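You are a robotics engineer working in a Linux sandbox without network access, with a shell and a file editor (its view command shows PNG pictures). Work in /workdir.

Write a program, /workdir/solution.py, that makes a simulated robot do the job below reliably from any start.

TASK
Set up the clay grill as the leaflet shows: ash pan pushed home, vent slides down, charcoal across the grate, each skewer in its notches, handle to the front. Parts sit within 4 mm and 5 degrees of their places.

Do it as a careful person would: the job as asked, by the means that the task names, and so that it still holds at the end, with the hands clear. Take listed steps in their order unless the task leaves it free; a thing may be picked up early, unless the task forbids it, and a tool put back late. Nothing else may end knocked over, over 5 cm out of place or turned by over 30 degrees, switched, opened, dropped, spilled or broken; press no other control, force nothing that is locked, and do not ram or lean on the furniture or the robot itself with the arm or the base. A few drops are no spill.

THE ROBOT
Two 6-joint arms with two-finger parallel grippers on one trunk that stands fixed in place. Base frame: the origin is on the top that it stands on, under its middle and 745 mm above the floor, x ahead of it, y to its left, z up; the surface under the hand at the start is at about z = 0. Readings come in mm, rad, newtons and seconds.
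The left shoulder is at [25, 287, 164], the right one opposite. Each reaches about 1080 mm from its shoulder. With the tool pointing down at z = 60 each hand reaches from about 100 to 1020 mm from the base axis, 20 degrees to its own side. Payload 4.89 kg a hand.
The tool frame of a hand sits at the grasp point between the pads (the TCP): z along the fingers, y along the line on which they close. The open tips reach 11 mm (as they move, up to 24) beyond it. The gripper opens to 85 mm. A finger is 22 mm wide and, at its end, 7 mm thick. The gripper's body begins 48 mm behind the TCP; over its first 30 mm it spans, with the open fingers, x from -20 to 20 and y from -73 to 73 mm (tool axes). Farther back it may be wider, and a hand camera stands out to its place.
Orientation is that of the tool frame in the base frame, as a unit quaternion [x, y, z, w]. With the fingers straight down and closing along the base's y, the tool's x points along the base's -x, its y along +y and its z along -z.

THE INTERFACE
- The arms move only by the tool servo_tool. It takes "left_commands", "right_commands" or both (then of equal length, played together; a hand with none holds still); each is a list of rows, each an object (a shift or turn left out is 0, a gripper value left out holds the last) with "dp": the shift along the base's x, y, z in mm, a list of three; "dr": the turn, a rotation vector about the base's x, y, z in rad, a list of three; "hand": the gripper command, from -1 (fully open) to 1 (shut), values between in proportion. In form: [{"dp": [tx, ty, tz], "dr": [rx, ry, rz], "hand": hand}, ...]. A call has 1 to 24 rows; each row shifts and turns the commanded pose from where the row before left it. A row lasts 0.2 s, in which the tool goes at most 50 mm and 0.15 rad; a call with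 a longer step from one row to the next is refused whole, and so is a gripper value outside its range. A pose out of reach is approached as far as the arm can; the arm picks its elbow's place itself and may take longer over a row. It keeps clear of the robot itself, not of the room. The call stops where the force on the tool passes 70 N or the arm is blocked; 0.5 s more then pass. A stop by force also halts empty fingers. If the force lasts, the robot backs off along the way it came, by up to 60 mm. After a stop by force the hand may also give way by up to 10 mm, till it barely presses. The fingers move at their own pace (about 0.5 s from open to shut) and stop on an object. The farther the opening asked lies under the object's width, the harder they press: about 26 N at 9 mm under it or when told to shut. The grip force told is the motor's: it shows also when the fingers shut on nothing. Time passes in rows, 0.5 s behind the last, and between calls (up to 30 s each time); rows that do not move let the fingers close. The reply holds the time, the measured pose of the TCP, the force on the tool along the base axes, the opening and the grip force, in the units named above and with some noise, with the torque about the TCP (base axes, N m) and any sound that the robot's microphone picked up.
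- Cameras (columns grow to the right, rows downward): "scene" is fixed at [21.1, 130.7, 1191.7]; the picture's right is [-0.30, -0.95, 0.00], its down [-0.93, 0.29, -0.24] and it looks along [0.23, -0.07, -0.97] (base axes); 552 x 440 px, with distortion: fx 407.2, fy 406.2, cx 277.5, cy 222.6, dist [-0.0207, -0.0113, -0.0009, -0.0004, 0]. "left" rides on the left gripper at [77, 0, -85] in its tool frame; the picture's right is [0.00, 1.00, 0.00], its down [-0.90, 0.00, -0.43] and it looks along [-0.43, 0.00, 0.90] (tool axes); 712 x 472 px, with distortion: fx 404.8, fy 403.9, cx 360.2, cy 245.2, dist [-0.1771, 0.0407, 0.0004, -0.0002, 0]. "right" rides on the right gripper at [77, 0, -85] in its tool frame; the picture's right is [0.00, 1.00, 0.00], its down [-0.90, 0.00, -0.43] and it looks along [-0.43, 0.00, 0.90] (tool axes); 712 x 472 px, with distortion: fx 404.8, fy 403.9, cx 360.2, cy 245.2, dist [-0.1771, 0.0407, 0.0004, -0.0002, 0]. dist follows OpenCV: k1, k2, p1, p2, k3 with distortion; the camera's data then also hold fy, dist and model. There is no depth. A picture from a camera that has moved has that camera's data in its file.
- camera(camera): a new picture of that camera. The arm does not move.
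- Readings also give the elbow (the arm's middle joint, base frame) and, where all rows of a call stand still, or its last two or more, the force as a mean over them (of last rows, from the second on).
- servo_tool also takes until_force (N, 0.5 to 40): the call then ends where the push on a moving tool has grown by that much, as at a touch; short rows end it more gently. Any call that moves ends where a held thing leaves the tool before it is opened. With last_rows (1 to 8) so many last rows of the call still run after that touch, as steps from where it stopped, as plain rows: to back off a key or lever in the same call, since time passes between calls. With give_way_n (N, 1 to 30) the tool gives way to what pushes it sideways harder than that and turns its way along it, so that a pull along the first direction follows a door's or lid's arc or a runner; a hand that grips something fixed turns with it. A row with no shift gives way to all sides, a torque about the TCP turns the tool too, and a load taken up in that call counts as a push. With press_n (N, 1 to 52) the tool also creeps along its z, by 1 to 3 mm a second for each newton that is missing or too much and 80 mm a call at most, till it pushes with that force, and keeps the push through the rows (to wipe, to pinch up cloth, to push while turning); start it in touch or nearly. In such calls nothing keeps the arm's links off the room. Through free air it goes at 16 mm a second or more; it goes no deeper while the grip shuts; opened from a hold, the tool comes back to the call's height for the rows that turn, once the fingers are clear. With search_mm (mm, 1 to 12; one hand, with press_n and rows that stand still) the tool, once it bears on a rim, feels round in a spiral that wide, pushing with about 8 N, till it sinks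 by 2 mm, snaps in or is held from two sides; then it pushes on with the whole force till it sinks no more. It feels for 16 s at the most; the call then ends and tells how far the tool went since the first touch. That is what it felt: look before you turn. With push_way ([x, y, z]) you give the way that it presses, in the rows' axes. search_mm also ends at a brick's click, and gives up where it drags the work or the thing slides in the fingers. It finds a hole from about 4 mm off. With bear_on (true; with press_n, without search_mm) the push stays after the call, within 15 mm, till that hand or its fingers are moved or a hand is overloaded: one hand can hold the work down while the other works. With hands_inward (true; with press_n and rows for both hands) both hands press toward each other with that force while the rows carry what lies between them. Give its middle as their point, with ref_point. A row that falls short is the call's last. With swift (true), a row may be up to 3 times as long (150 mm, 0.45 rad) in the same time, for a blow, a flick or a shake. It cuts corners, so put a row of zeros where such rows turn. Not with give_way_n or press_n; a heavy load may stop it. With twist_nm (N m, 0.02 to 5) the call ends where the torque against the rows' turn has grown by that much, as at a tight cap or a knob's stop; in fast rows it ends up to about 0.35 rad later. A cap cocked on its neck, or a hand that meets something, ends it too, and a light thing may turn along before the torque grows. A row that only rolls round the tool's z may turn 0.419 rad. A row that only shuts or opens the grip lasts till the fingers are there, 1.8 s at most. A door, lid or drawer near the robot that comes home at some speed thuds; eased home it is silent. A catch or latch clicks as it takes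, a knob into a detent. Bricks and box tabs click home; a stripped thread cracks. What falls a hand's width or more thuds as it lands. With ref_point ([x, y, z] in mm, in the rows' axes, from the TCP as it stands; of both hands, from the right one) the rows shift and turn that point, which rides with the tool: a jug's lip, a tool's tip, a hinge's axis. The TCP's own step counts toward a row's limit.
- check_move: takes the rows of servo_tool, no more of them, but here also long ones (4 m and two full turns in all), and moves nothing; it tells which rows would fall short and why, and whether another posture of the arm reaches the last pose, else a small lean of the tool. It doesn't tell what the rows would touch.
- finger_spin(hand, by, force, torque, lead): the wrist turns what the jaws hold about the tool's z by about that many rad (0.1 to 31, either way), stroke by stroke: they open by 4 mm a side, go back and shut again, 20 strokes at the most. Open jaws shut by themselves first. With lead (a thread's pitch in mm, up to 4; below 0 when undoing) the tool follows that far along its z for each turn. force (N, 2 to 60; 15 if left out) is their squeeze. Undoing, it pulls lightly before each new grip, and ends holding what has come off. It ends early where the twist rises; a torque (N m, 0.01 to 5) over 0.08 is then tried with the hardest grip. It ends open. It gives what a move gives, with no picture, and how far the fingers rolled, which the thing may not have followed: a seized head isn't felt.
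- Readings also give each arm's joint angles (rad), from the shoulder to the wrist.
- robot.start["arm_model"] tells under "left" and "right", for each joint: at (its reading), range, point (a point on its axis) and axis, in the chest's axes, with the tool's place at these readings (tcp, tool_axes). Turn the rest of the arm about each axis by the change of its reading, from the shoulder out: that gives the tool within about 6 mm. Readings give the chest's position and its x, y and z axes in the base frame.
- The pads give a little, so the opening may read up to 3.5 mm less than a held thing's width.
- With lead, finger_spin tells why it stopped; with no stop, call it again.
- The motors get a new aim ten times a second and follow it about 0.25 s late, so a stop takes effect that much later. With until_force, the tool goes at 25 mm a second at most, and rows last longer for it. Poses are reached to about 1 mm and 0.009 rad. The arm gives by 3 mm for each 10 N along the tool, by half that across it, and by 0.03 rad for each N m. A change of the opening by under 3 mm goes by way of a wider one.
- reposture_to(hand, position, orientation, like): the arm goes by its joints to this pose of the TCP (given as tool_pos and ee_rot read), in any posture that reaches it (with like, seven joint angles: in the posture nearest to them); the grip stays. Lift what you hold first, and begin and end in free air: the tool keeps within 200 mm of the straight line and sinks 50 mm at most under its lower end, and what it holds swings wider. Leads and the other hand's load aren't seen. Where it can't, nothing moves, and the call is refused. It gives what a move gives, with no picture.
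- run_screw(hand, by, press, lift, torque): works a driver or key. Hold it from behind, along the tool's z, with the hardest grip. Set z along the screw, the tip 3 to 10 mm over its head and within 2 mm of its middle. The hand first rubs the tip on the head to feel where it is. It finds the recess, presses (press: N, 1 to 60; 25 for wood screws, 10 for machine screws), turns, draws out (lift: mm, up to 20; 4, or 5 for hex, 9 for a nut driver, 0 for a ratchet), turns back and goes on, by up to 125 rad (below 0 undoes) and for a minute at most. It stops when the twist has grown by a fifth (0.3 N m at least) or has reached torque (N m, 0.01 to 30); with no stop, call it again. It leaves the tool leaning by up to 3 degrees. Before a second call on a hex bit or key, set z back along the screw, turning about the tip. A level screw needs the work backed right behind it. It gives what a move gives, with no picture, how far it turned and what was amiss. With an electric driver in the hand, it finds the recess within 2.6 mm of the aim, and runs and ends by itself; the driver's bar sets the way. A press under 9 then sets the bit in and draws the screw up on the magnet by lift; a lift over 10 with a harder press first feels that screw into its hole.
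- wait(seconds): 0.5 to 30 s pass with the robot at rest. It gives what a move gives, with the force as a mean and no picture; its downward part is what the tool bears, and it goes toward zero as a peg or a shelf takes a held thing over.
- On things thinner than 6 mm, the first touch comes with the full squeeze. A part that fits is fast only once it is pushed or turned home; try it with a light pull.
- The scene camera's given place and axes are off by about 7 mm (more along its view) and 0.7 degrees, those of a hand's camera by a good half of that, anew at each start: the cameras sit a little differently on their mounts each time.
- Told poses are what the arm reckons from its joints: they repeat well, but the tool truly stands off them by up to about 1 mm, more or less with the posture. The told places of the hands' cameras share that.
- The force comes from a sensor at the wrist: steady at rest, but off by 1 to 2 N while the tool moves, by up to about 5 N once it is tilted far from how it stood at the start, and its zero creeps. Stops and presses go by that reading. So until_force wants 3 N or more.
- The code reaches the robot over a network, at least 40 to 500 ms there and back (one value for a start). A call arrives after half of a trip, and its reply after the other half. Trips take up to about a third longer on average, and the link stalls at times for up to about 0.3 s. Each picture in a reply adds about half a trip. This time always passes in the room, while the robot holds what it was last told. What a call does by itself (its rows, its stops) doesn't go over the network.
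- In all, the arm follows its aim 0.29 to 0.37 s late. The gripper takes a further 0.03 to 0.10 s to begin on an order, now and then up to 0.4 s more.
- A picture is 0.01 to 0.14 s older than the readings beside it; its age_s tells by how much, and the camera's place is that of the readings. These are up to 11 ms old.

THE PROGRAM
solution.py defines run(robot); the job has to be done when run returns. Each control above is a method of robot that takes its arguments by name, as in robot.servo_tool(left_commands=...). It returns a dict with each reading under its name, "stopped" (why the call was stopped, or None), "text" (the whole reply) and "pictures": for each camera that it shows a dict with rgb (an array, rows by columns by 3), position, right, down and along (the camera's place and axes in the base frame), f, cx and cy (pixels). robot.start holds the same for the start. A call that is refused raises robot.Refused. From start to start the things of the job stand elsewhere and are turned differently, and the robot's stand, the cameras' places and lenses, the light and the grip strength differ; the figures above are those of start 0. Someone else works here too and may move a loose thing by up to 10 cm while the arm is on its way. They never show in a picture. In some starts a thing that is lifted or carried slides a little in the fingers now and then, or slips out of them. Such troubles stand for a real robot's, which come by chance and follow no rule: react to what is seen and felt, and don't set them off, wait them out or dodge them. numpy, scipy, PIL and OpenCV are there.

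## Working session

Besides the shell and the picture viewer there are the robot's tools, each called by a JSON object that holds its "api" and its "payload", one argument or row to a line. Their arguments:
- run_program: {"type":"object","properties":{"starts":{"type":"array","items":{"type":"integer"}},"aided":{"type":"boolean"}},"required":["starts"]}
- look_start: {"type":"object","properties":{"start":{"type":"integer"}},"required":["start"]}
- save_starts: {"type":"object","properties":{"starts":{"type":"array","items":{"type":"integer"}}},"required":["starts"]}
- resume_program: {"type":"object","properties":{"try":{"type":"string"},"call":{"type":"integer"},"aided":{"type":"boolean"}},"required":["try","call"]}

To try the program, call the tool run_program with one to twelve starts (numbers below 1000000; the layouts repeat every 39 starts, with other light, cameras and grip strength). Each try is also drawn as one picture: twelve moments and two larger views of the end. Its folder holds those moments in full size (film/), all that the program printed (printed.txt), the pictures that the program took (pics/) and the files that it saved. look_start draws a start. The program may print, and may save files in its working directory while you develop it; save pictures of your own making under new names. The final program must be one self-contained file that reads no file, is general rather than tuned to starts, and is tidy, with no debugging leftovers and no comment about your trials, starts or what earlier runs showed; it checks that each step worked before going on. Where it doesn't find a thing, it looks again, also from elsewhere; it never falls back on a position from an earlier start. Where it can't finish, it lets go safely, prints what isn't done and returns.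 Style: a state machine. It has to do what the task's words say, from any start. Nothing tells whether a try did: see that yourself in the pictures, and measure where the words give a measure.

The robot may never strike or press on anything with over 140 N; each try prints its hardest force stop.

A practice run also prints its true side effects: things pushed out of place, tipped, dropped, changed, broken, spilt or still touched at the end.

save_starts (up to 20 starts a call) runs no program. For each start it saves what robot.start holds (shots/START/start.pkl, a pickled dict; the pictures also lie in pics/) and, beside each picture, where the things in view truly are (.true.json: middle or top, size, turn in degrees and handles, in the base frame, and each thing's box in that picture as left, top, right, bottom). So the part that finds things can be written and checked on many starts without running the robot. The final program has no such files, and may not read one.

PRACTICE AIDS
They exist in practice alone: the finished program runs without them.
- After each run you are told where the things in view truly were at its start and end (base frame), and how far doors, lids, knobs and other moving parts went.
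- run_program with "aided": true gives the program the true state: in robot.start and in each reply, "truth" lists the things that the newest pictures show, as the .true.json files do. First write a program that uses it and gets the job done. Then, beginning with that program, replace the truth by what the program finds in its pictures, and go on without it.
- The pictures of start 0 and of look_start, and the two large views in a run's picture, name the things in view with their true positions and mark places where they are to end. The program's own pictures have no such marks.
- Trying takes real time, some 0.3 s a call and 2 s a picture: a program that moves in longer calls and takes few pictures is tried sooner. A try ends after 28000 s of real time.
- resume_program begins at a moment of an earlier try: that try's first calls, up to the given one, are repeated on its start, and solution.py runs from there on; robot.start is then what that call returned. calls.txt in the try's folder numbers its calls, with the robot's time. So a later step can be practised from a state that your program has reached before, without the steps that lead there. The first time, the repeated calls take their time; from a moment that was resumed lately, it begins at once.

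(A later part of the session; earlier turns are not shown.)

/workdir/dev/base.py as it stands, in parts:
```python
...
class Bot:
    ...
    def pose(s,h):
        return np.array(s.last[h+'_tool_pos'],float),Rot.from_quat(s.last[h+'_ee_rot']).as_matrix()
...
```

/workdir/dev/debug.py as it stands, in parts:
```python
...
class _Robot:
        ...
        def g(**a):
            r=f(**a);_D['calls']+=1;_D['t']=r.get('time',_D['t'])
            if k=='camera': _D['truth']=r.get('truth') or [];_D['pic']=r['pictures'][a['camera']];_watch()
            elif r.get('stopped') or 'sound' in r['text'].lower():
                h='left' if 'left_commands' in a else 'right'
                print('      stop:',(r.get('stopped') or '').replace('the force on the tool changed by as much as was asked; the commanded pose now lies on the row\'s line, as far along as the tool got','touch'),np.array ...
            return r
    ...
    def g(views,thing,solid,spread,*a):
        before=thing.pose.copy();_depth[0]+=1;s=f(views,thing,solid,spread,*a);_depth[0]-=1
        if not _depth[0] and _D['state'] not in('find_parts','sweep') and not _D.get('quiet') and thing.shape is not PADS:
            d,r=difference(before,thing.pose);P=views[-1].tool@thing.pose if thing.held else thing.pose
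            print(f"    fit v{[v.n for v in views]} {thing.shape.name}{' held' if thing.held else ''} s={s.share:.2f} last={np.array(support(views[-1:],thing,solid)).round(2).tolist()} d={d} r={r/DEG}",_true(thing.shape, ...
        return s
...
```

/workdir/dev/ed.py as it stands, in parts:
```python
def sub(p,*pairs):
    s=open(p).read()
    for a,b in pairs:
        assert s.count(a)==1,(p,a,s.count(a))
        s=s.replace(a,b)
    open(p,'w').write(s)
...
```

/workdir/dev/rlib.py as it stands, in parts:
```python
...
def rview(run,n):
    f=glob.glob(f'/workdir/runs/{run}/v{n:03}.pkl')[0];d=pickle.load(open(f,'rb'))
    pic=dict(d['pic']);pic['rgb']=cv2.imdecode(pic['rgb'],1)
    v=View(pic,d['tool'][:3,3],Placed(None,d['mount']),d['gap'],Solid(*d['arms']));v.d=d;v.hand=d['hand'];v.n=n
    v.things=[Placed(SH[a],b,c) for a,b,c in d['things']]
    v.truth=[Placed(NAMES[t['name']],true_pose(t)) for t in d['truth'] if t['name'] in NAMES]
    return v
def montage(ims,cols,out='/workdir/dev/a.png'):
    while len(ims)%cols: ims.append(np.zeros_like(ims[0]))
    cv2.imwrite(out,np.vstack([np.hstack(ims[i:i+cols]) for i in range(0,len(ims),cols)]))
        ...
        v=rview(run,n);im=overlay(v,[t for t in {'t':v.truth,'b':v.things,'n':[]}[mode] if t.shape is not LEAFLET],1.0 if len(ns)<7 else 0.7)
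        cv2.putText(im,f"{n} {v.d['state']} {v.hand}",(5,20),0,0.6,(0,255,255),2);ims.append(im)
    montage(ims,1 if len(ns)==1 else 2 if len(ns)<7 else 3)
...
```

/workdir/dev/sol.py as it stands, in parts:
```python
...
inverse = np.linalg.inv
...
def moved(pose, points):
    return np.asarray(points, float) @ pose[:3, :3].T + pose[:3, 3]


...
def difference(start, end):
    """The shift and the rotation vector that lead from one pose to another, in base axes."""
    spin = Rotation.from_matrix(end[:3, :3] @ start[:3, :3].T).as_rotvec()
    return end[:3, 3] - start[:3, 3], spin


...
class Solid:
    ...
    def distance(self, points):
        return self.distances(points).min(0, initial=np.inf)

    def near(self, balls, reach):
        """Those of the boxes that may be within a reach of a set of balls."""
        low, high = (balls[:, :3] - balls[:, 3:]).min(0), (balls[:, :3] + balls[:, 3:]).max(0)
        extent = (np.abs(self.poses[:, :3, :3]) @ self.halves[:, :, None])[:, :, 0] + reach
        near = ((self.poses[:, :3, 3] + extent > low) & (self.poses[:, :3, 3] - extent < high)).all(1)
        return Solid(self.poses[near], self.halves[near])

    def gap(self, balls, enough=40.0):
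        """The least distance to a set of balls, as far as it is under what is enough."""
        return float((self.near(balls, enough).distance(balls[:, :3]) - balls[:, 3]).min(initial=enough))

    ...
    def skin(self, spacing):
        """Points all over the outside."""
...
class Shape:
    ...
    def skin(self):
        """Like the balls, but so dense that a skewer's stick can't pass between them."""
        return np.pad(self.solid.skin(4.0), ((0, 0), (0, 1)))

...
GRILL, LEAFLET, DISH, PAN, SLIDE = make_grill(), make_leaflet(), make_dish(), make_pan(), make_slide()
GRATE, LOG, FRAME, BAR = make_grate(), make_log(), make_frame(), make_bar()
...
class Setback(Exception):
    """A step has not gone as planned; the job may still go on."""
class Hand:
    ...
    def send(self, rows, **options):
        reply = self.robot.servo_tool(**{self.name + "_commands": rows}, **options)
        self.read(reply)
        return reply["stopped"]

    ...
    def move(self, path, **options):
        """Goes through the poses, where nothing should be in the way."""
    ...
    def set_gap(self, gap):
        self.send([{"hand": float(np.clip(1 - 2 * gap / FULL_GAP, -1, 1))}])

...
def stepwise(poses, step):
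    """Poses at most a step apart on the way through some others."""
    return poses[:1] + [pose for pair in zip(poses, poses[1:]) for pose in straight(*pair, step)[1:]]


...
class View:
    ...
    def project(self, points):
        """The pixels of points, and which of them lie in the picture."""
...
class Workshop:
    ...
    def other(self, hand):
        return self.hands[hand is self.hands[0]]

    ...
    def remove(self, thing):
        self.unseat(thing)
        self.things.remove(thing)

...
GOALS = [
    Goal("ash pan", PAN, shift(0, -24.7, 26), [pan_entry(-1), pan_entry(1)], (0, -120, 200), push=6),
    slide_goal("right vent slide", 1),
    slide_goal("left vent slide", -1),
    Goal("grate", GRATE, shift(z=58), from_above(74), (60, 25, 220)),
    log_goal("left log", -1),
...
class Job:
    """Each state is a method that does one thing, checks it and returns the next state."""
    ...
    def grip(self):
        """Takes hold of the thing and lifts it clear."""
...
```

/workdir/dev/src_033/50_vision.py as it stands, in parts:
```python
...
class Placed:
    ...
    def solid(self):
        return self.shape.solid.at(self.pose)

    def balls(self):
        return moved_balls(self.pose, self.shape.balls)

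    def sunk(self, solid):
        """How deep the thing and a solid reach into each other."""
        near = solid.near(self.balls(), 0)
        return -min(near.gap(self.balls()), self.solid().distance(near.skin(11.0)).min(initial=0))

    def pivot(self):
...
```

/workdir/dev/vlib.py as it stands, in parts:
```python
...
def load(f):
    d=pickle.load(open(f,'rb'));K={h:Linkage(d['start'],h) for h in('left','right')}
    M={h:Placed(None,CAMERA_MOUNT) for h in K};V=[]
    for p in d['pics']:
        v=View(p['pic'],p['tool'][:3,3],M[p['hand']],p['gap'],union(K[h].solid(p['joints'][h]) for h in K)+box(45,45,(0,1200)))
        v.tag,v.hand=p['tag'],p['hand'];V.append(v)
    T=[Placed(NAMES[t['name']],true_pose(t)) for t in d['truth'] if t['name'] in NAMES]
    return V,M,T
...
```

```bash
cd /workdir; tail -28 runs/035_start39/log.txt | cut -c1-220; cd dev; export OMP_NUM_THREADS=1 OPENBLAS_NUM_THREADS=1; python3 rlib.py 035_start39 b 69 70 71 72
```

```text
    fit v[62, 63] grill s=0.98 last=[0.98, 94.25] d=[-0.8  0.6  0.4] r=[ 0.   0.  -0.1] vs truth [-0.5  1.2  4.8] yaw 0.6 tilt 0.0/0
    fit v[62, 63] rim frame s=0.99 last=[0.99, 280.38] d=[ 1.  -0.3  0.6] r=[ 0.1  0.1 -0. ] vs truth [0.5 0.9 0.1] yaw 0.5 tilt 0.1/0
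    VERIFY rim frame [-0.1 -1.1  1.7] [ 0.1 -0.1 -0. ]
[277 t=566] PLAN notched bar at [ 615.2 -308.8    0. ] -> back bar right lean 0 x [-1.  0. -0.] open 30 cost 4.2 cpu 2.9
    fit v[64] notched bar s=0.91 last=[0.91, 305.59] d=[-0.1 -0.4  0.7] r=[0. 0. 0.] vs truth [ 0.1 -0.3  0.7] yaw 0.4 tilt 0.0/0
    fit v[64, 65] notched bar s=0.85 last=[0.71, 231.47] d=[-0.1 -0.   1.3] r=[ 0.  0. -0.] vs truth [ 0.1 -0.3  2. ] yaw 0.4 tilt 0.0/0
    gap 12.0 31.3
DROP back bar 17/21 [-48. -36. 148.]
Setback: dropped
   MOVED sight_grill notched bar [581.0, -132.0, 6.0] -114.0 tilt 90
    fit v[66] rim frame s=0.97 last=[0.97, 304.31] d=[-0.2  0.4 -0.2] r=[-0.  -0.  -0.1] vs truth [ 0.3  1.2 -0.1] yaw 0.5 tilt 0.1/0
[294 t=597] sight_grill up to v66 [] ['notched bar']
    fit v[67, 68, 69, 70] rim frame s=1.00 last=[1.0, 278.41] d=[-0.2  0.1  0.4] r=[-0.  -0.   0.1] vs truth [0.1 1.3 0.6] yaw 0.6 tilt 0.1/0
    fit v[67, 68, 69, 70] ash pan s=0.92 last=[0.9, 119.59] d=[ 0.1 -0.3 -0.2] r=[-0.1  0.1 -0.1] vs truth [-0.8  1.2  0.7] yaw 0.6 tilt 0.1/0
    fit v[67, 68, 69, 70] vent slide s=0.00 last=[0.0, 0.0] d=[0. 0. 0.] r=[0. 0. 0.] vs truth [-0.3  1.  -1.2] yaw 0.7 tilt 0.3/2
    fit v[67, 68, 69, 70] vent slide s=0.95 last=[0.93, 46.84] d=[-0.1 -0.6  0.5] r=[0.  0.3 0.7] vs truth [ 0.5  0.9 -0.3] yaw 1.2 tilt 0.4/1
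    fit v[67, 68, 69, 70] grate s=0.77 last=[0.72, 38.68] d=[ 0.  -0.2  0.2] r=[ 0.1 -0.2  0.1] vs truth [-0.2  0.8 -0.2] yaw 0.6 tilt 0.2/0
    fit v[67, 68, 69, 70] log s=0.83 last=[0.85, 27.25] d=[ 0.3 -1.9  0.2] r=[ 0.2 -0.1 -0.1] vs truth [0.3 0.4 0.5] yaw 0.4 tilt 0.4/0
    fit v[67, 68, 69, 70] log s=0.78 last=[0.7, 35.11] d=[0.7 0.5 1.3] r=[-0.1  0.2  0.1] vs truth [0.1 0.6 0.6] yaw -0.0 tilt 0.4/0
    fit v[67, 68, 69, 70] log s=0.94 last=[0.93, 41.31] d=[ 0.7 -0.2  0.7] r=[-0.1 -0.  -0.1] vs truth [0.3 1.3 0.6] yaw 0.0 tilt 0.3/0
    fit v[67, 68, 69, 70] rim frame s=1.00 last=[1.0, 278.41] d=[0.  0.  0.6] r=[ 0.1 -0.1  0. ] vs truth [0.1 1.3 0.7] yaw 0.6 tilt 0.2/0
[302 t=605] inspect up to v70 [] ['notched bar']
   found [] cpu 8.3
[305 t=623] sweep up to v71 [] ['notched bar']
[307 t=626] sweep up to v72 ['notched bar vs truth [-0.7 -0.   0. ] yaw -0.2 tilt 0.0/0'] []
There is no way to bring the back bar to its place.
Not done: back bar, front bar, dumpling skewer, leek skewer, meatball skewer
calls 308 pics 72 time 634.7 cpu 66.940532118
```

View /workdir/dev/a.png

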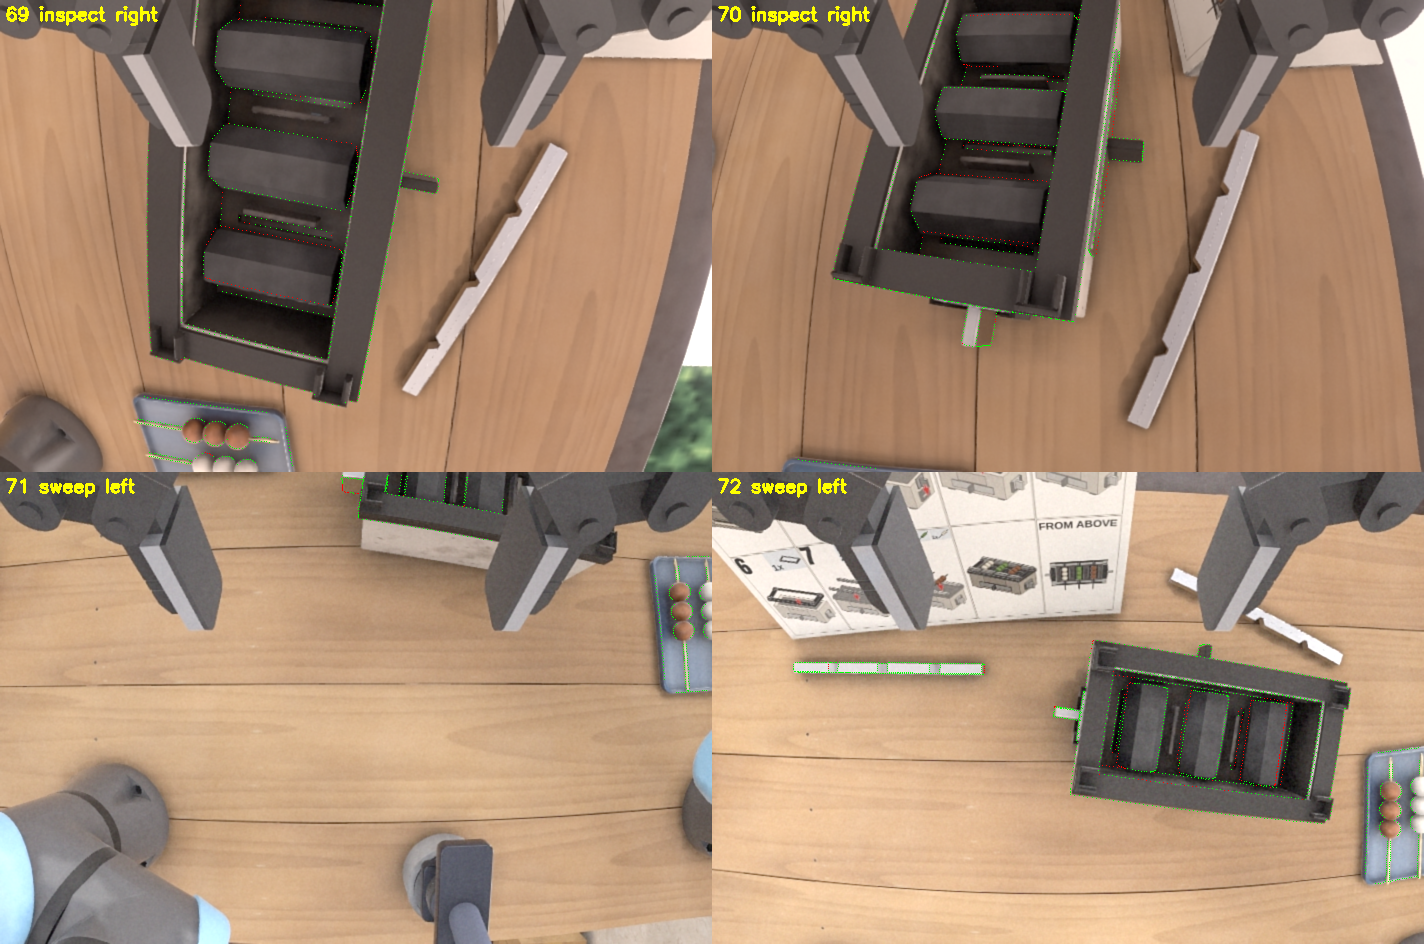

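```bash
cd /workdir/dev; python3 - <<'E'
from ed import *
sub('src/50_vision.py',('''        near = solid.near(self.balls(), 0)
        return -min(near.gap(self.balls()), self.solid().distance(near.skin(11.0)).min(initial=0))
''','''        near, own = solid.near(self.balls(), 0), self.solid()
        points = np.r_[self.balls()[:, :3], own.poses[:, :3, 3]]
        return -min(near.distance(points).min(), own.distance(near.skin(11.0)).min(initial=0))
'''))
E
cat > drops.py <<'E'


# ---- practice drops
_dropped=Counter();_R={}
DROPS={PAN:1,GRATE:1,FRAME:1,LOG:1,SLIDE:2,BAR:2}
PATIENCE=80
_carry=Job.carry
def _carry2(job):
    p=job.plan
    _rng=_R.setdefault('r',np.random.default_rng(int(abs(job.robot.start['left_tool_pos'][0]*1000+job.shop.grill.pose[0,3]*1000))))
    if not p.goal.name or _dropped[p.goal.name]>=DROPS.get(p.goal.shape,1): return _carry(job)
    _dropped[p.goal.name]+=1
    hand=p.hand;legs=[];move=hand.move
    park=job.shop.other(hand)
    hand.move=lambda path,**k:legs.append(path)
    try: _carry(job)
    finally: del hand.move
    path=stepwise([hand.aim]+[q for l in legs for q in l],40)
    k=min(len(path)-1,max(2,int(round(_rng.random()*min(16,0.85*(len(path)-1))))))
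    if k>2: hand.move(path[1:k-1])
    rows=[dict(dp=a.tolist(),dr=b.tolist(),hand=float(np.clip(1-2*(p.grip.width+25)/85,-1,1))) for a,b in (difference(*q) for q in zip(path[k-2:k],path[k-1:k+1]))]
    hand.send(rows);hand.set_gap(0)
    P=hand.pose@hand.load.pose
    print('drop',p.goal.name,f'{k}/{len(path)-1}',moved(inverse(job.shop.grill.pose),P[:3,3]).round(),'z',round(P[2,3]))
    raise Setback('dropped')
Job.carry=_carry2
_print=print
def print(*a):
    _print(*(('  dropped',) if a[-1:] and str(a[-1])=='dropped' else a))
_choose=Job.choose
def _choose2(job):
    r=_choose(job)
    goal=next((g for g in GOALS if g.name not in job.shop.seated),None)
    if r==job.finish and goal and goal.shape is not FRAME:
        GOALS.remove(goal);job.shop.unknown=job.shop.unknown;return job.choose
    return r
Job.choose=_choose2
E
cd ..; dev/build.sh dev/debug.py dev/drops.py
```

```text
(no output)
```

{"api": "run_program", "payload": {
  "starts": [77,47,48,49],
  "aided": true
}}

```text
start 77: the program ran to its end; ended at 3390 s after 1607 calls; force stops 0; side effects: kg bar1 was dropped, not set down; kg log1 was dropped, not set down; picture: runs/036_start77/film.png
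truly, at the start (base frame, mm): clay grill middle [470.0, -285.0, 58.0], turned 90.0 degrees; ash pan middle [266.0, -208.0, 15.0], turned -62.0 degrees; fire grate middle [188.0, 46.0, 11.0], turned -64.0 degrees; charcoal log middle [200.0, -682.0, 18.0], turned 64.0 degrees; charcoal log middle [292.0, -595.0, 18.0], turned -91.0 degrees; charcoal log middle [255.0, -497.0, 18.0], turned 21.0 degrees; vent slide middle [315.0, -383.0, 22.0], turned -104.0 degrees; vent slide middle [432.0, -480.0, 22.0], turned 96.0 degrees; rim frame middle [416.0, 70.0, 13.0], turned -103.0 degrees; notched bar middle [546.0, -10.0, 8.0], turned -87.0 degrees; notched bar middle [611.0, -609.0, 8.0], turned 81.0 degrees; dumpling skewer middle [450.0, -604.0, 18.0], turned -88.0 degrees; leek skewer middle [425.0, -768.0, 11.0], turned -60.0 degrees; meatball skewer middle [448.0, -552.0, 18.0], turned -88.0 degrees; leaflet middle [690.0, 7.0, 133.0], turned -92.0 degrees; square dish middle [451.0, -604.0, 6.0], turned -88.0 degrees
truly, at the end (base frame, mm): clay grill middle [470.0, -285.0, 58.0], turned 90.0 degrees; ash pan middle [496.0, -285.0, 41.0], turned 90.0 degrees; fire grate middle [469.0, -285.0, 69.0], turned -90.0 degrees; charcoal log middle [469.0, -349.0, 82.0], turned -90.0 degrees; charcoal log middle [469.0, -219.0, 82.0], turned -89.0 degrees; charcoal log middle [469.0, -285.0, 82.0], turned 90.0 degrees; vent slide middle [470.0, -144.0, 52.0], turned 90.0 degrees; vent slide middle [436.0, -493.0, 15.0], turned 64.0 degrees; rim frame middle [470.0, -285.0, 116.0], turned -90.0 degrees; notched bar middle [544.0, -111.0, 6.0], turned -72.0 degrees; notched bar middle [416.0, -284.0, 127.0], turned 90.0 degrees; dumpling skewer middle [450.0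, -604.0, 18.0], turned -88.0 degrees; leek skewer middle [486.0, -285.0, 125.0], turned 100.0 degrees; meatball skewer middle [458.0, -565.0, 18.0], turned -80.0 degrees; pine panel middle [406.0, 450.0, 78.0], turned -90.0 degrees; maple panel middle [355.0, 450.0, 78.0], turned -90.0 degrees
Setback: the right hand stopped before the leaflet's edge: stopped in row 6 (right hand): the force
The left vent slide is not to be seen.
Setback: the log is not where it was seen
Setback: the right hand stopped on its way: the arm fell short
The front bar is not to be seen.
There is no way to bring the dumpling skewer to its place.
Setback: the leek skewer lies 4 mm and 5 degrees off its place
There is no way to bring the meatball skewer to its place.
The grill is set up.
calls 1607 pics 574 time 3389.7 cpu 519.39359473

start 47: the program ran to its end; ended at 5710 s after 2475 calls; force stops 0; side effects: none; picture: runs/036_start47/film.png
truly, at the start (base frame, mm): clay grill middle [457.0, 32.0, 58.0], turned -91.0 degrees; ash pan middle [265.0, 53.0, 15.0], turned -101.0 degrees; fire grate middle [214.0, 296.0, 11.0], turned -110.0 degrees; charcoal log middle [235.0, -151.0, 18.0], turned 58.0 degrees; charcoal log middle [201.0, -307.0, 18.0], turned -84.0 degrees; charcoal log middle [323.0, -470.0, 18.0], turned 19.0 degrees; vent slide middle [337.0, -124.0, 22.0], turned -51.0 degrees; vent slide middle [417.0, -145.0, 22.0], turned -179.0 degrees; rim frame middle [442.0, 351.0, 13.0], turned -101.0 degrees; notched bar middle [563.0, 326.0, 8.0], turned -88.0 degrees; notched bar middle [645.0, -237.0, 8.0], turned 100.0 degrees; dumpling skewer middle [425.0, -305.0, 18.0], turned -91.0 degrees; leek skewer middle [424.0, -357.0, 16.0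], turned -91.0 degrees; meatball skewer middle [426.0, -253.0, 18.0], turned -91.0 degrees; leaflet middle [692.0, 311.0, 133.0], turned -92.0 degrees; square dish middle [426.0, -305.0, 6.0], turned -91.0 degrees
truly, at the end (base frame, mm): clay grill middle [457.0, 32.0, 58.0], turned -91.0 degrees; ash pan middle [431.0, 34.0, 41.0], turned -91.0 degrees; fire grate middle [214.0, 296.0, 11.0], turned -110.0 degrees; charcoal log middle [235.0, -151.0, 18.0], turned 58.0 degrees; charcoal log middle [201.0, -307.0, 18.0], turned -84.0 degrees; charcoal log middle [323.0, -470.0, 18.0], turned 19.0 degrees; vent slide middle [453.0, -108.0, 52.0], turned -91.0 degrees; vent slide middle [379.0, -210.0, 32.0], turned -144.0 degrees; rim frame middle [442.0, 351.0, 13.0], turned -101.0 degrees; notched bar middle [563.0, 326.0, 8.0], turned -88.0 degrees; notched bar middle [645.0, -237.0, 8.0], turned 100.0 degrees; dumpling skewer middle [425.0, -305.0, 18.0], turned -91.0 degrees; leek skewer middle [424.0, -357.0, 16.0], turned -91.0 degrees; meatball skewer middle [426.0, -253.0, 18.0], turned -91.0 degrees
s seen
Setback: the vent slide is not where it was seen
Setback: the vent slide is not where it was seen
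Setback: the vent slide is not where it was seen
Setback: the vent slide is not where it was seen
Setback: the vent slide is not where it was seen
Setback: the vent slide is not where it was seen
Setback: the vent slide is not where it was seen
Setback: the vent slide is not where it was seen
Setback: the vent slide is not where it was seen
Setback: the vent slide is not where it was seen
Setback: the vent slide is not where it was seen
Setback: the vent slide is not where it was seen
Setback: the vent slide is not where it was seen
Setback: the vent slide is not where it was seen
Setback: the vent slide is not where it was seen
Setback: the vent slide is not where it was seen
Setback: the vent slide is not where it was seen
Setback: the vent slide is not where it was seen
Setback: the vent slide is not where it was seen
Setback: the vent slide is not where it was seen
Setback: the vent slide is not where it was seen
Setback: the vent slide is not where it was seen
Setback: the vent slide is not where it was seen
Setback: the vent slide is not where it was seen
Setback: the vent slide is not where it was seen
Setback: the vent slide is not where it was seen
Setback: the vent slide is not where it was seen
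Setback: the vent slide is not where it was seen
Setback: the vent slide is not where it was seen
Setback: the vent slide is not where it was seen
Setback: the vent slide is not where it was seen
Setback: the vent slide is not where it was seen
Setback: the vent slide is not where it was seen
Setback: the vent slide is not where it was seen
Setback: the vent slide is not where it was seen
Setback: the vent slide is not where it was seen
Setback: the vent slide is not where it was seen
Setback: the vent slide is not where it was seen
Setback: the vent slide is not where it was seen
Setback: the vent slide is not where it was seen
Setback: the vent slide is not where it was seen
Setback: the vent slide is not where it was seen
Setback: the vent slide is not where it was seen
Setback: the vent slide is not where it was seen
Setback: the vent slide is not where it was seen
Setback: the vent slide is not where it was seen
Setback: the vent slide is not where it was seen
Setback: the vent slide is not where it was seen
Not done: left vent slide, grate, left log, right log, middle log, rim frame, back bar, fr
calls 2475 pics 921 time 5710.3 cpu 919.557437636

start 48: the program ran to its end; ended at 3738 s after 1920 calls; force stops 0; side effects: none; picture: runs/036_start48/film.png
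truly, at the start (base frame, mm): clay grill middle [463.0, -75.0, 58.0], turned -92.0 degrees; ash pan middle [251.0, -63.0, 15.0], turned -70.0 degrees; fire grate middle [205.0, 207.0, 11.0], turned -57.0 degrees; charcoal log middle [279.0, -266.0, 18.0], turned -20.0 degrees; charcoal log middle [156.0, -257.0, 18.0], turned -55.0 degrees; charcoal log middle [203.0, -402.0, 18.0], turned 54.0 degrees; vent slide middle [358.0, -268.0, 22.0], turned 3.0 degrees; vent slide middle [489.0, -246.0, 22.0], turned 77.0 degrees; rim frame middle [395.0, 208.0, 13.0], turned -89.0 degrees; notched bar middle [561.0, 137.0, 8.0], turned -89.0 degrees; notched bar middle [628.0, -211.0, 8.0], turned 78.0 degrees; dumpling skewer middle [427.0, -434.0, 18.0], turned -92.0 degrees; leek skewer middle [424.0, -486.0, 16.0], turned -92.0 degrees; meatball skewer middle [429.0, -382.0, 18.0], turned -92.0 degrees; leaflet middle [688.0, 147.0, 133.0], turned -89.0 degrees; square dish middle [428.0, -434.0, 6.0], turned -92.0 degrees
truly, at the end (base frame, mm): clay grill middle [463.0, -75.0, 58.0], turned -92.0 degrees; ash pan middle [438.0, -74.0, 41.0], turned -92.0 degrees; fire grate middle [464.0, -75.0, 69.0], turned -92.0 degrees; charcoal log middle [467.0, -7.0, 82.0], turned 89.0 degrees; charcoal log middle [464.0, -140.0, 82.0], turned -93.0 degrees; charcoal log middle [464.0, -75.0, 82.0], turned 88.0 degrees; vent slide middle [459.0, -216.0, 52.0], turned -92.0 degrees; vent slide middle [524.0, -227.0, 13.0], turned 157.0 degrees; rim frame middle [464.0, -76.0, 116.0], turned -92.0 degrees; notched bar middle [410.0, -74.0, 127.0], turned -92.0 degrees; notched bar middle [520.0, -77.0, 127.0], turned 88.0 degrees; dumpling skewer middle [450.0, -9.0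, 130.0], turned -92.0 degrees; leek skewer middle [445.0, -76.0, 130.0], turned -92.0 degrees; meatball skewer middle [444.0, -141.0, 130.0], turned -92.0 degrees; pine panel middle [450.0, 650.0, 78.0], turned -90.0 degrees; maple panel middle [487.0, 650.0, 78.0], turned -90.0 degrees
The left vent slide is not to be seen.
The grill is set up.
calls 1920 pics 705 time 3738.1 cpu 568.252129148

start 49: the program ran to its end; ended at 3883 s after 1921 calls; force stops 0; side effects: none; picture: runs/036_start49/film.png
truly, at the start (base frame, mm): clay grill middle [490.0, 5.0, 58.0], turned -97.0 degrees; ash pan middle [300.0, 60.0, 15.0], turned -93.0 degrees; fire grate middle [266.0, 280.0, 11.0], turned -77.0 degrees; charcoal log middle [265.0, -85.0, 18.0], turned -104.0 degrees; charcoal log middle [280.0, -167.0, 18.0], turned -80.0 degrees; vent slide middle [380.0, -184.0, 22.0], turned 174.0 degrees; vent slide middle [477.0, -177.0, 22.0], turned 76.0 degrees; rim frame middle [434.0, 347.0, 13.0], turned 90.0 degrees; notched bar middle [553.0, 322.0, 8.0], turned -99.0 degrees; notched bar middle [655.0, -338.0, 8.0], turned -61.0 degrees; dumpling skewer middle [444.0, -314.0, 18.0], turned -91.0 degrees; leek skewer middle [460.0, -447.0, 11.0], turned 113.0 degrees; meatball skewer middle [445.0, -262.0, 18.0], turned -91.0 degrees; leaflet middle [691.0, 273.0, 133.0], turned -90.0 degrees; square dish middle [446.0, -314.0, 6.0], turned -91.0 degrees
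truly, at the end (base frame, mm): clay grill middle [491.0, 3.0, 58.0], turned -96.0 degrees; ash pan middle [465.0, 5.0, 41.0], turned -96.0 degrees; fire grate middle [489.0, 4.0, 69.0], turned -96.0 degrees; charcoal log middle [499.0, 71.0, 82.0], turned -95.0 degrees; charcoal log middle [483.0, -62.0, 82.0], turned -97.0 degrees; charcoal log middle [491.0, 2.0, 82.0], turned -97.0 degrees; vent slide middle [476.0, -137.0, 52.0], turned -96.0 degrees; vent slide middle [600.0, -176.0, 15.0], turned -91.0 degrees; rim frame middle [491.0, 3.0, 116.0], turned 84.0 degrees; notched bar middle [561.0, 245.0, 43.0], turned -103.0 degrees; notched bar middle [546.0, -4.0, 127.0], turned -96.0 degrees; dumpling skewer middle [480.0, 70.0, 125.0], turned -95.0 degrees; leek skewer middle [474.0, 4.0, 125.0], turned -95.0 degrees; meatball skewer middle [466.0, -59.0, 125.0], turned -96.0 degrees
The left vent slide is not to be seen.
Setback: the rim frame is not where it was seen
Setback: the left hand stopped on its way: stopped in row 5 (left hand): the held thing left the to
There is no way to bring the front bar to its place.
Setback: the dumpling skewer lies 3 mm and 5 degrees off its place
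Setback: the leek skewer lies 3 mm and 5 degrees off its place
Setback: the leek skewer lies 4 mm and 5 degrees off its place
The grill is set up.
calls 1921 pics 701 time 3882.7 cpu 569.884577244
```

```bash
cd /workdir; for r in 77 47 48 49; do echo == $r; grep -E "^drop|MOVED|inspect up|Setback|There|The " runs/036_start$r/log.txt | cut -c1-150 | awk '/^drop/{printf "\n%s",$0;next} /MOVED/{sub(/.*MOVED [a-z_]* /,""); sub(/^[a-z ]*/,"");printf " => %s",$0;next} /inspect up/{sub(/.*inspect up to /,""); gsub(/vs truth/,""); printf " | %s",substr($0,1,70);next} {printf "\n   ! %s",substr($0,1,100)}' | head -32 | cut -c1-260; done
```

```text
== 77

   ! Setback: the right hand stopped before the leaflet's edge: stopped in row 6 (right hand): the force  => [693.0, 21.0, 133.0] -91.0 tilt 0 => [640.0, -295.0, 15.0] 0.0 tilt 0
drop ash pan 6/32 [ -11. -171.  137.] z 136 | v26 ['ash pan  [ 0.1  0.1 -0.4] yaw 0.1 tilt 0.0/0'] []
drop right vent slide 11/25 [-117.    1.  145.] z 144 => [472.0, -530.0, 35.0] 91.0 tilt 44 | v39 [] ['vent slide']
drop right vent slide 11/40 [-76. 129. 145.] z 144 => [341.0, -360.0, 22.0] -78.0 tilt 0 | v83 ['vent slide  [ 0.3 -0.6 -0.4] yaw -0.1 tilt 0.0/0'] ['vent slide' => [320.0, -375.0, 22.0] -90.0 tilt 0
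   ! The left vent slide is not to be seen.
drop grate 3/27 [330. 282.  81.] z 80 | v135 ['grate  [0.1 0.7 0.3] yaw 0.2 tilt 0.0/0'] ['vent slide']
drop left log 11/19 [-246.   90.  152.] z 151 => [344.0, -535.0, 26.0] 41.0 tilt 165 => [436.0, -493.0, 15.0] 64.0 tilt 90 => [458.0, -563.0, 19.0] -98.0 tilt 4 | v184 ['log  [118.7 188.7  70.5] yaw 48.6 tilt 2.9/165'] ['vent slide']
   ! Setback: the log is not where it was seen | v227 ['log  [-0.2 -1.  -1.3] yaw -0.5 tilt 15.9/165'] ['vent slide']
drop right log 11/24 [-192.   68.  177.] z 176 | v276 [] ['log', 'meatball skewer', 'vent slide'] | v280 ['meatball skewer  [ 0.6 -0.6  0.5] yaw -0.4 tilt 0.0/0', 'log  [
drop middle log 6/20 [-212.  214.  152.] z 151 => [309.0, -457.0, 18.0] -172.0 tilt 180
   ! Setback: the right hand stopped on its way: the arm fell short
drop rim frame 6/20 [355.  54. 134.] z 133 | v376 ['rim frame  [ 0.7 -0.2 -0.4] yaw -0.0 tilt 0.0/0'] ['vent slide'
drop back bar 13/19 [136. -30. 146.] z 146 => [544.0, -111.0, 6.0] -72.0 tilt 90 | v425 [] ['notched bar', 'vent slide']
drop back bar 13/24 [-180.  -99.  147.] z 146 => [586.0, -508.0, 8.0] 83.0 tilt 0 | v469 ['notched bar  [ 0.5 -0.3  0.2] yaw -0.2 tilt 0.0/0'] ['notched b
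   ! The front bar is not to be seen.
   ! There is no way to bring the dumpling skewer to its place.
drop leek skewer 6/33 [-477.   30.  148.] z 147 | v518 ['leek skewer  [-0.1 -1.1  0.1] yaw -0.2 tilt 0.0/45'] ['notched 
   ! Setback: the leek skewer lies 4 mm and 5 degrees off its place
   ! There is no way to bring the meatball skewer to its place.
   ! The grill is set up.
== 47

drop ash pan 7/14 [ -10. -173.  141.] z 141 | v21 ['ash pan  [1.4 0.6 0.1] yaw -0.0 tilt 0.0/0'] [] => [519.0, -155.0, 22.0] -150.0 tilt 0
drop right vent slide 2/19 [187.  65.  57.] z 57 | v36 ['vent slide  [-0.6 -0.8 -0.4] yaw 0.2 tilt 0.0/0'] []
drop right vent slide 8/19 [181.  61. 144.] z 144 => [379.0, -210.0, 32.0] -144.0 tilt 40 | v43 [] ['vent slide']
   ! Setback: the vent slide is not where it was seen | v60 [] ['vent slide']
   ! Setback: the vent slide is not where it was seen | v71 [] ['vent slide']
   ! Setback: the vent slide is not where it was seen | v82 [] ['vent slide']
   ! Setback: the vent slide is not where it was seen | v93 [] ['vent slide']
   ! Setback: the vent slide is not where it was seen | v104 [] ['vent slide']
   ! Setback: the vent slide is not where it was seen | v116 [] ['vent slide']
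   ! Setback: the vent slide is not where it was seen | v128 [] ['vent slide']
   ! Setback: the vent slide is not where it was seen | v140 [] ['vent slide']
   ! Setback: the vent slide is not where it was seen | v151 [] ['vent slide']
   ! Setback: the vent slide is not where it was seen | v162 [] ['vent slide']
   ! Setback: the vent slide is not where it was seen | v174 [] ['vent slide']
   ! Setback: the vent slide is not where it was seen | v188 [] ['vent slide']
   ! Setback: the vent slide is not where it was seen | v200 [] ['vent slide']
   ! Setback: the vent slide is not where it was seen | v212 [] ['vent slide']
   ! Setback: the vent slide is not where it was seen | v223 [] ['vent slide']
   ! Setback: the vent slide is not where it was seen | v234 [] ['vent slide']
   ! Setback: the vent slide is not where it was seen | v245 [] ['vent slide']
   ! Setback: the vent slide is not where it was seen | v256 [] ['vent slide']
   ! Setback: the vent slide is not where it was seen | v267 [] ['vent slide']
   ! Setback: the vent slide is not where it was seen | v278 [] ['vent slide']
   ! Setback: the vent slide is not where it was seen | v289 [] ['vent slide']
   ! Setback: the vent slide is not where it was seen | v300 [] ['vent slide']
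   ! Setback: the vent slide is not where it was seen | v312 [] ['vent slide']
   ! Setback: the vent slide is not where it was seen | v324 [] ['vent slide']
   ! Setback: the vent slide is not where it was seen | v338 [] ['vent slide']
   ! Setback: the vent slide is not where it was seen | v349 [] ['vent slide']
   ! Setback: the vent slide is not where it was seen | v360 [] ['vent slide']
   ! Setback: the vent slide is not where it was seen | v371 [] ['vent slide']
== 48

drop ash pan 2/17 [  -5. -212.   64.] z 63 | v22 ['ash pan  [ 0.3  0.1 -0.1] yaw 0.6 tilt 0.0/0'] []
drop right vent slide 4/36 [170.  31.  93.] z 92 => [524.0, -227.0, 13.0] 157.0 tilt 90 | v34 [] ['vent slide']
drop right vent slide 2/25 [196. -99.  57.] z 56 | v77 ['vent slide  [0.1 0.1 0.1] yaw -0.0 tilt 0.0/0'] ['vent slide']
   ! The left vent slide is not to be seen.
drop grate 15/20 [ -94. -101.  132.] z 131 => [305.0, 51.0, 25.0] -71.0 tilt 19 | v125 ['grate  [ 0.6 -0.2  0.2] yaw 0.3 tilt 18.9/19'] ['vent slide']
drop left log 7/23 [ 183. -165.  154.] z 153 | v173 ['log  [ 0.6  0.3 -1.2] yaw 0.4 tilt 0.0/0'] ['vent slide']
drop right log 7/20 [ 176. -286.  154.] z 153 => [134.0, -259.0, 18.0] 5.0 tilt 60 | v221 ['log  [ 0.4  0.7 -0.6] yaw 0.6 tilt 0.0/60'] ['vent slide'] => [281.0, -440.0, 18.0] 0.0 tilt 0
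drop middle log 2/25 [ 369. -171.   78.] z 77 | v272 ['log  [ 0.6  0.1 -0.7] yaw 0.6 tilt 0.0/0'] ['vent slide']
drop rim frame 4/18 [-280.  -77.   97.] z 96 | v320 ['rim frame  [ 0.5  0.2 -0.3] yaw -0.3 tilt 0.0/0'] ['vent slide'
drop back bar 6/14 [131. 168. 131.] z 130 | v374 ['notched bar  [-0.3  0.3  0.3] yaw -0.3 tilt 0.0/0'] ['vent slid
drop back bar 2/14 [131. 169.  60.] z 59 | v417 ['notched bar  [0.1 0.2 0.2] yaw 0.6 tilt 0.0/0'] ['vent slide']
drop front bar 5/20 [-217.   90.  117.] z 116 | v465 ['notched bar  [-0.2  0.  -0.1] yaw 0.2 tilt 0.0/0'] ['vent slide
drop front bar 11/20 [-145.   58.  173.] z 172 => [549.0, 112.0, 8.0] -89.0 tilt 0 | v511 ['notched bar  [-0.1 -0.2 -0.3] yaw -0.1 tilt 0.0/0'] ['vent slid
drop dumpling skewer 9/29 [344.   0. 185.] z 184 | v559 ['dumpling skewer  [0.2 0.6 1.2] yaw 0.4 tilt 0.0/0'] ['vent slid
drop leek skewer 2/28 [412. -10.  76.] z 75 | v609 ['leek skewer  [ 0.3 -0.1 -0.5] yaw 0.6 tilt 0.0/0'] ['vent slide
drop meatball skewer 3/20 [308.  -9.  96.] z 95 | v657 ['meatball skewer  [ 0.4 -0.   0.5] yaw 0.2 tilt 0.0/0'] ['vent s
   ! The grill is set up.
== 49

drop ash pan 9/14 [  -2. -154.  124.] z 123 => [321.0, 41.0, 15.0] -99.0 tilt 0 | v21 ['ash pan  [ 0.4 -0.7 -0.7] yaw 0.2 tilt 0.0/0'] []
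drop right vent slide 12/37 [174.   2. 145.] z 144 => [600.0, -176.0, 15.0] -91.0 tilt 90 | v33 [] ['vent slide']
drop right vent slide 13/24 [177. -51. 145.] z 144 => [424.0, -166.0, 22.0] -149.0 tilt 0 | v80 ['vent slide  [ 0.1  0.1 -0.1] yaw 0.2 tilt 0.0/0'] ['vent slide']
   ! The left vent slide is not to be seen.
drop grate 8/23 [-236. -233.  158.] z 157 | v131 ['grate  [-0.4 -1.  -0.6] yaw 0.1 tilt 0.0/0'] ['vent slide']
drop left log 2/17 [ 111. -217.   77.] z 76 | v183 ['log  [-0.3 -0.6 -0.4] yaw 0.3 tilt 0.0/0'] ['vent slide']
drop right log 4/15 [ 191. -190.  115.] z 114 | v233 ['log  [ 1.  -0.7 -0.9] yaw 0.2 tilt 0.0/0'] ['vent slide']
drop middle log 5/20 [ 310. -199.  133.] z 133 | v285 ['log  [0.5 0.6 0. ] yaw -0.2 tilt 0.0/0'] ['vent slide']
drop rim frame 2/24 [-334.  -95.   61.] z 61 | v335 ['rim frame  [ 0.5 -0.7 -1.2] yaw 0.1 tilt 0.0/0'] ['vent slide']
   ! Setback: the rim frame is not where it was seen | v380 ['rim frame  [ 0.9 -0.6 -0.4] yaw 0.1 tilt 0.0/0'] ['vent slide']
drop back bar 3/20 [-323.   23.   77.] z 77 | v430 ['notched bar  [-0.5 -0.2  0.3] yaw -0.0 tilt 0.0/0'] ['vent slid
drop back bar 15/21 [-150.   65.  148.] z 147
   ! Setback: the left hand stopped on its way: stopped in row 5 (left hand): the held thing left the too => [561.0, 245.0, 43.0] -103.0 tilt 17 | v475 ['notched bar  [ 83.4 -50.3 -35.7] yaw 13.5 tilt 2.3/17'] ['vent 
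   ! There is no way to bring the front bar to its place.
drop dumpling skewer 2/26 [318.  10.  78.] z 78 | v525 ['dumpling skewer  [ 1.2 -0.3  0.4] yaw -0.0 tilt 0.0/0'] ['vent 
   ! Setback: the dumpling skewer lies 3 mm and 5 degrees off its place
drop leek skewer 14/33 [356.  54. 185.] z 184 => [456.0, -321.0, 16.0] 122.0 tilt 45 | v583 ['leek skewer  [ 0.  -0.9  0.1] yaw 0.2 tilt 0.0/45'] ['vent slid
   ! Setback: the leek skewer lies 3 mm and 5 degrees off its place
   ! Setback: the leek skewer lies 4 mm and 5 degrees off its place
drop meatball skewer 9/18 [241.   7. 185.] z 185 | v649 ['meatball skewer  [-0.1 -0.2  0.6] yaw -0.5 tilt 0.0/0'] ['vent 
   ! The grill is set up.
```

```bash
cd /workdir/dev; cat > h2.py <<'E'
from rlib import *
ims=[]
for run,n0,name,c in [('036_start77',36,'vent slide',(472,-530,35)),('036_start47',40,'vent slide',(379,-210,32)),('036_start48',31,'vent slide',(524,-227,13)),('036_start49',30,'vent slide',(600,-176,15)),('036_start49',472,'bar',(561,245,43))]:
    for n in range(n0,n0+4):
        v=rview(run,n);p=v.project(np.array([c],float))[0][0].round().astype(int);r=60 if name!='bar' else 180
        im=cv2.copyMakeBorder(v.rgb.clip(0,255).astype(np.uint8)[...,::-1],400,400,400,400,0)[p[1]+400-r:p[1]+400+r,p[0]+400-r:p[0]+400+r]
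        im=cv2.resize(im,(270,270),interpolation=cv2.INTER_CUBIC);cv2.putText(im,f"{n} {v.d['state']}",(5,20),0,0.5,(0,255,255),1);ims.append(im)
montage(ims,4)
E
python3 h2.py
```

```text
(no output)
```

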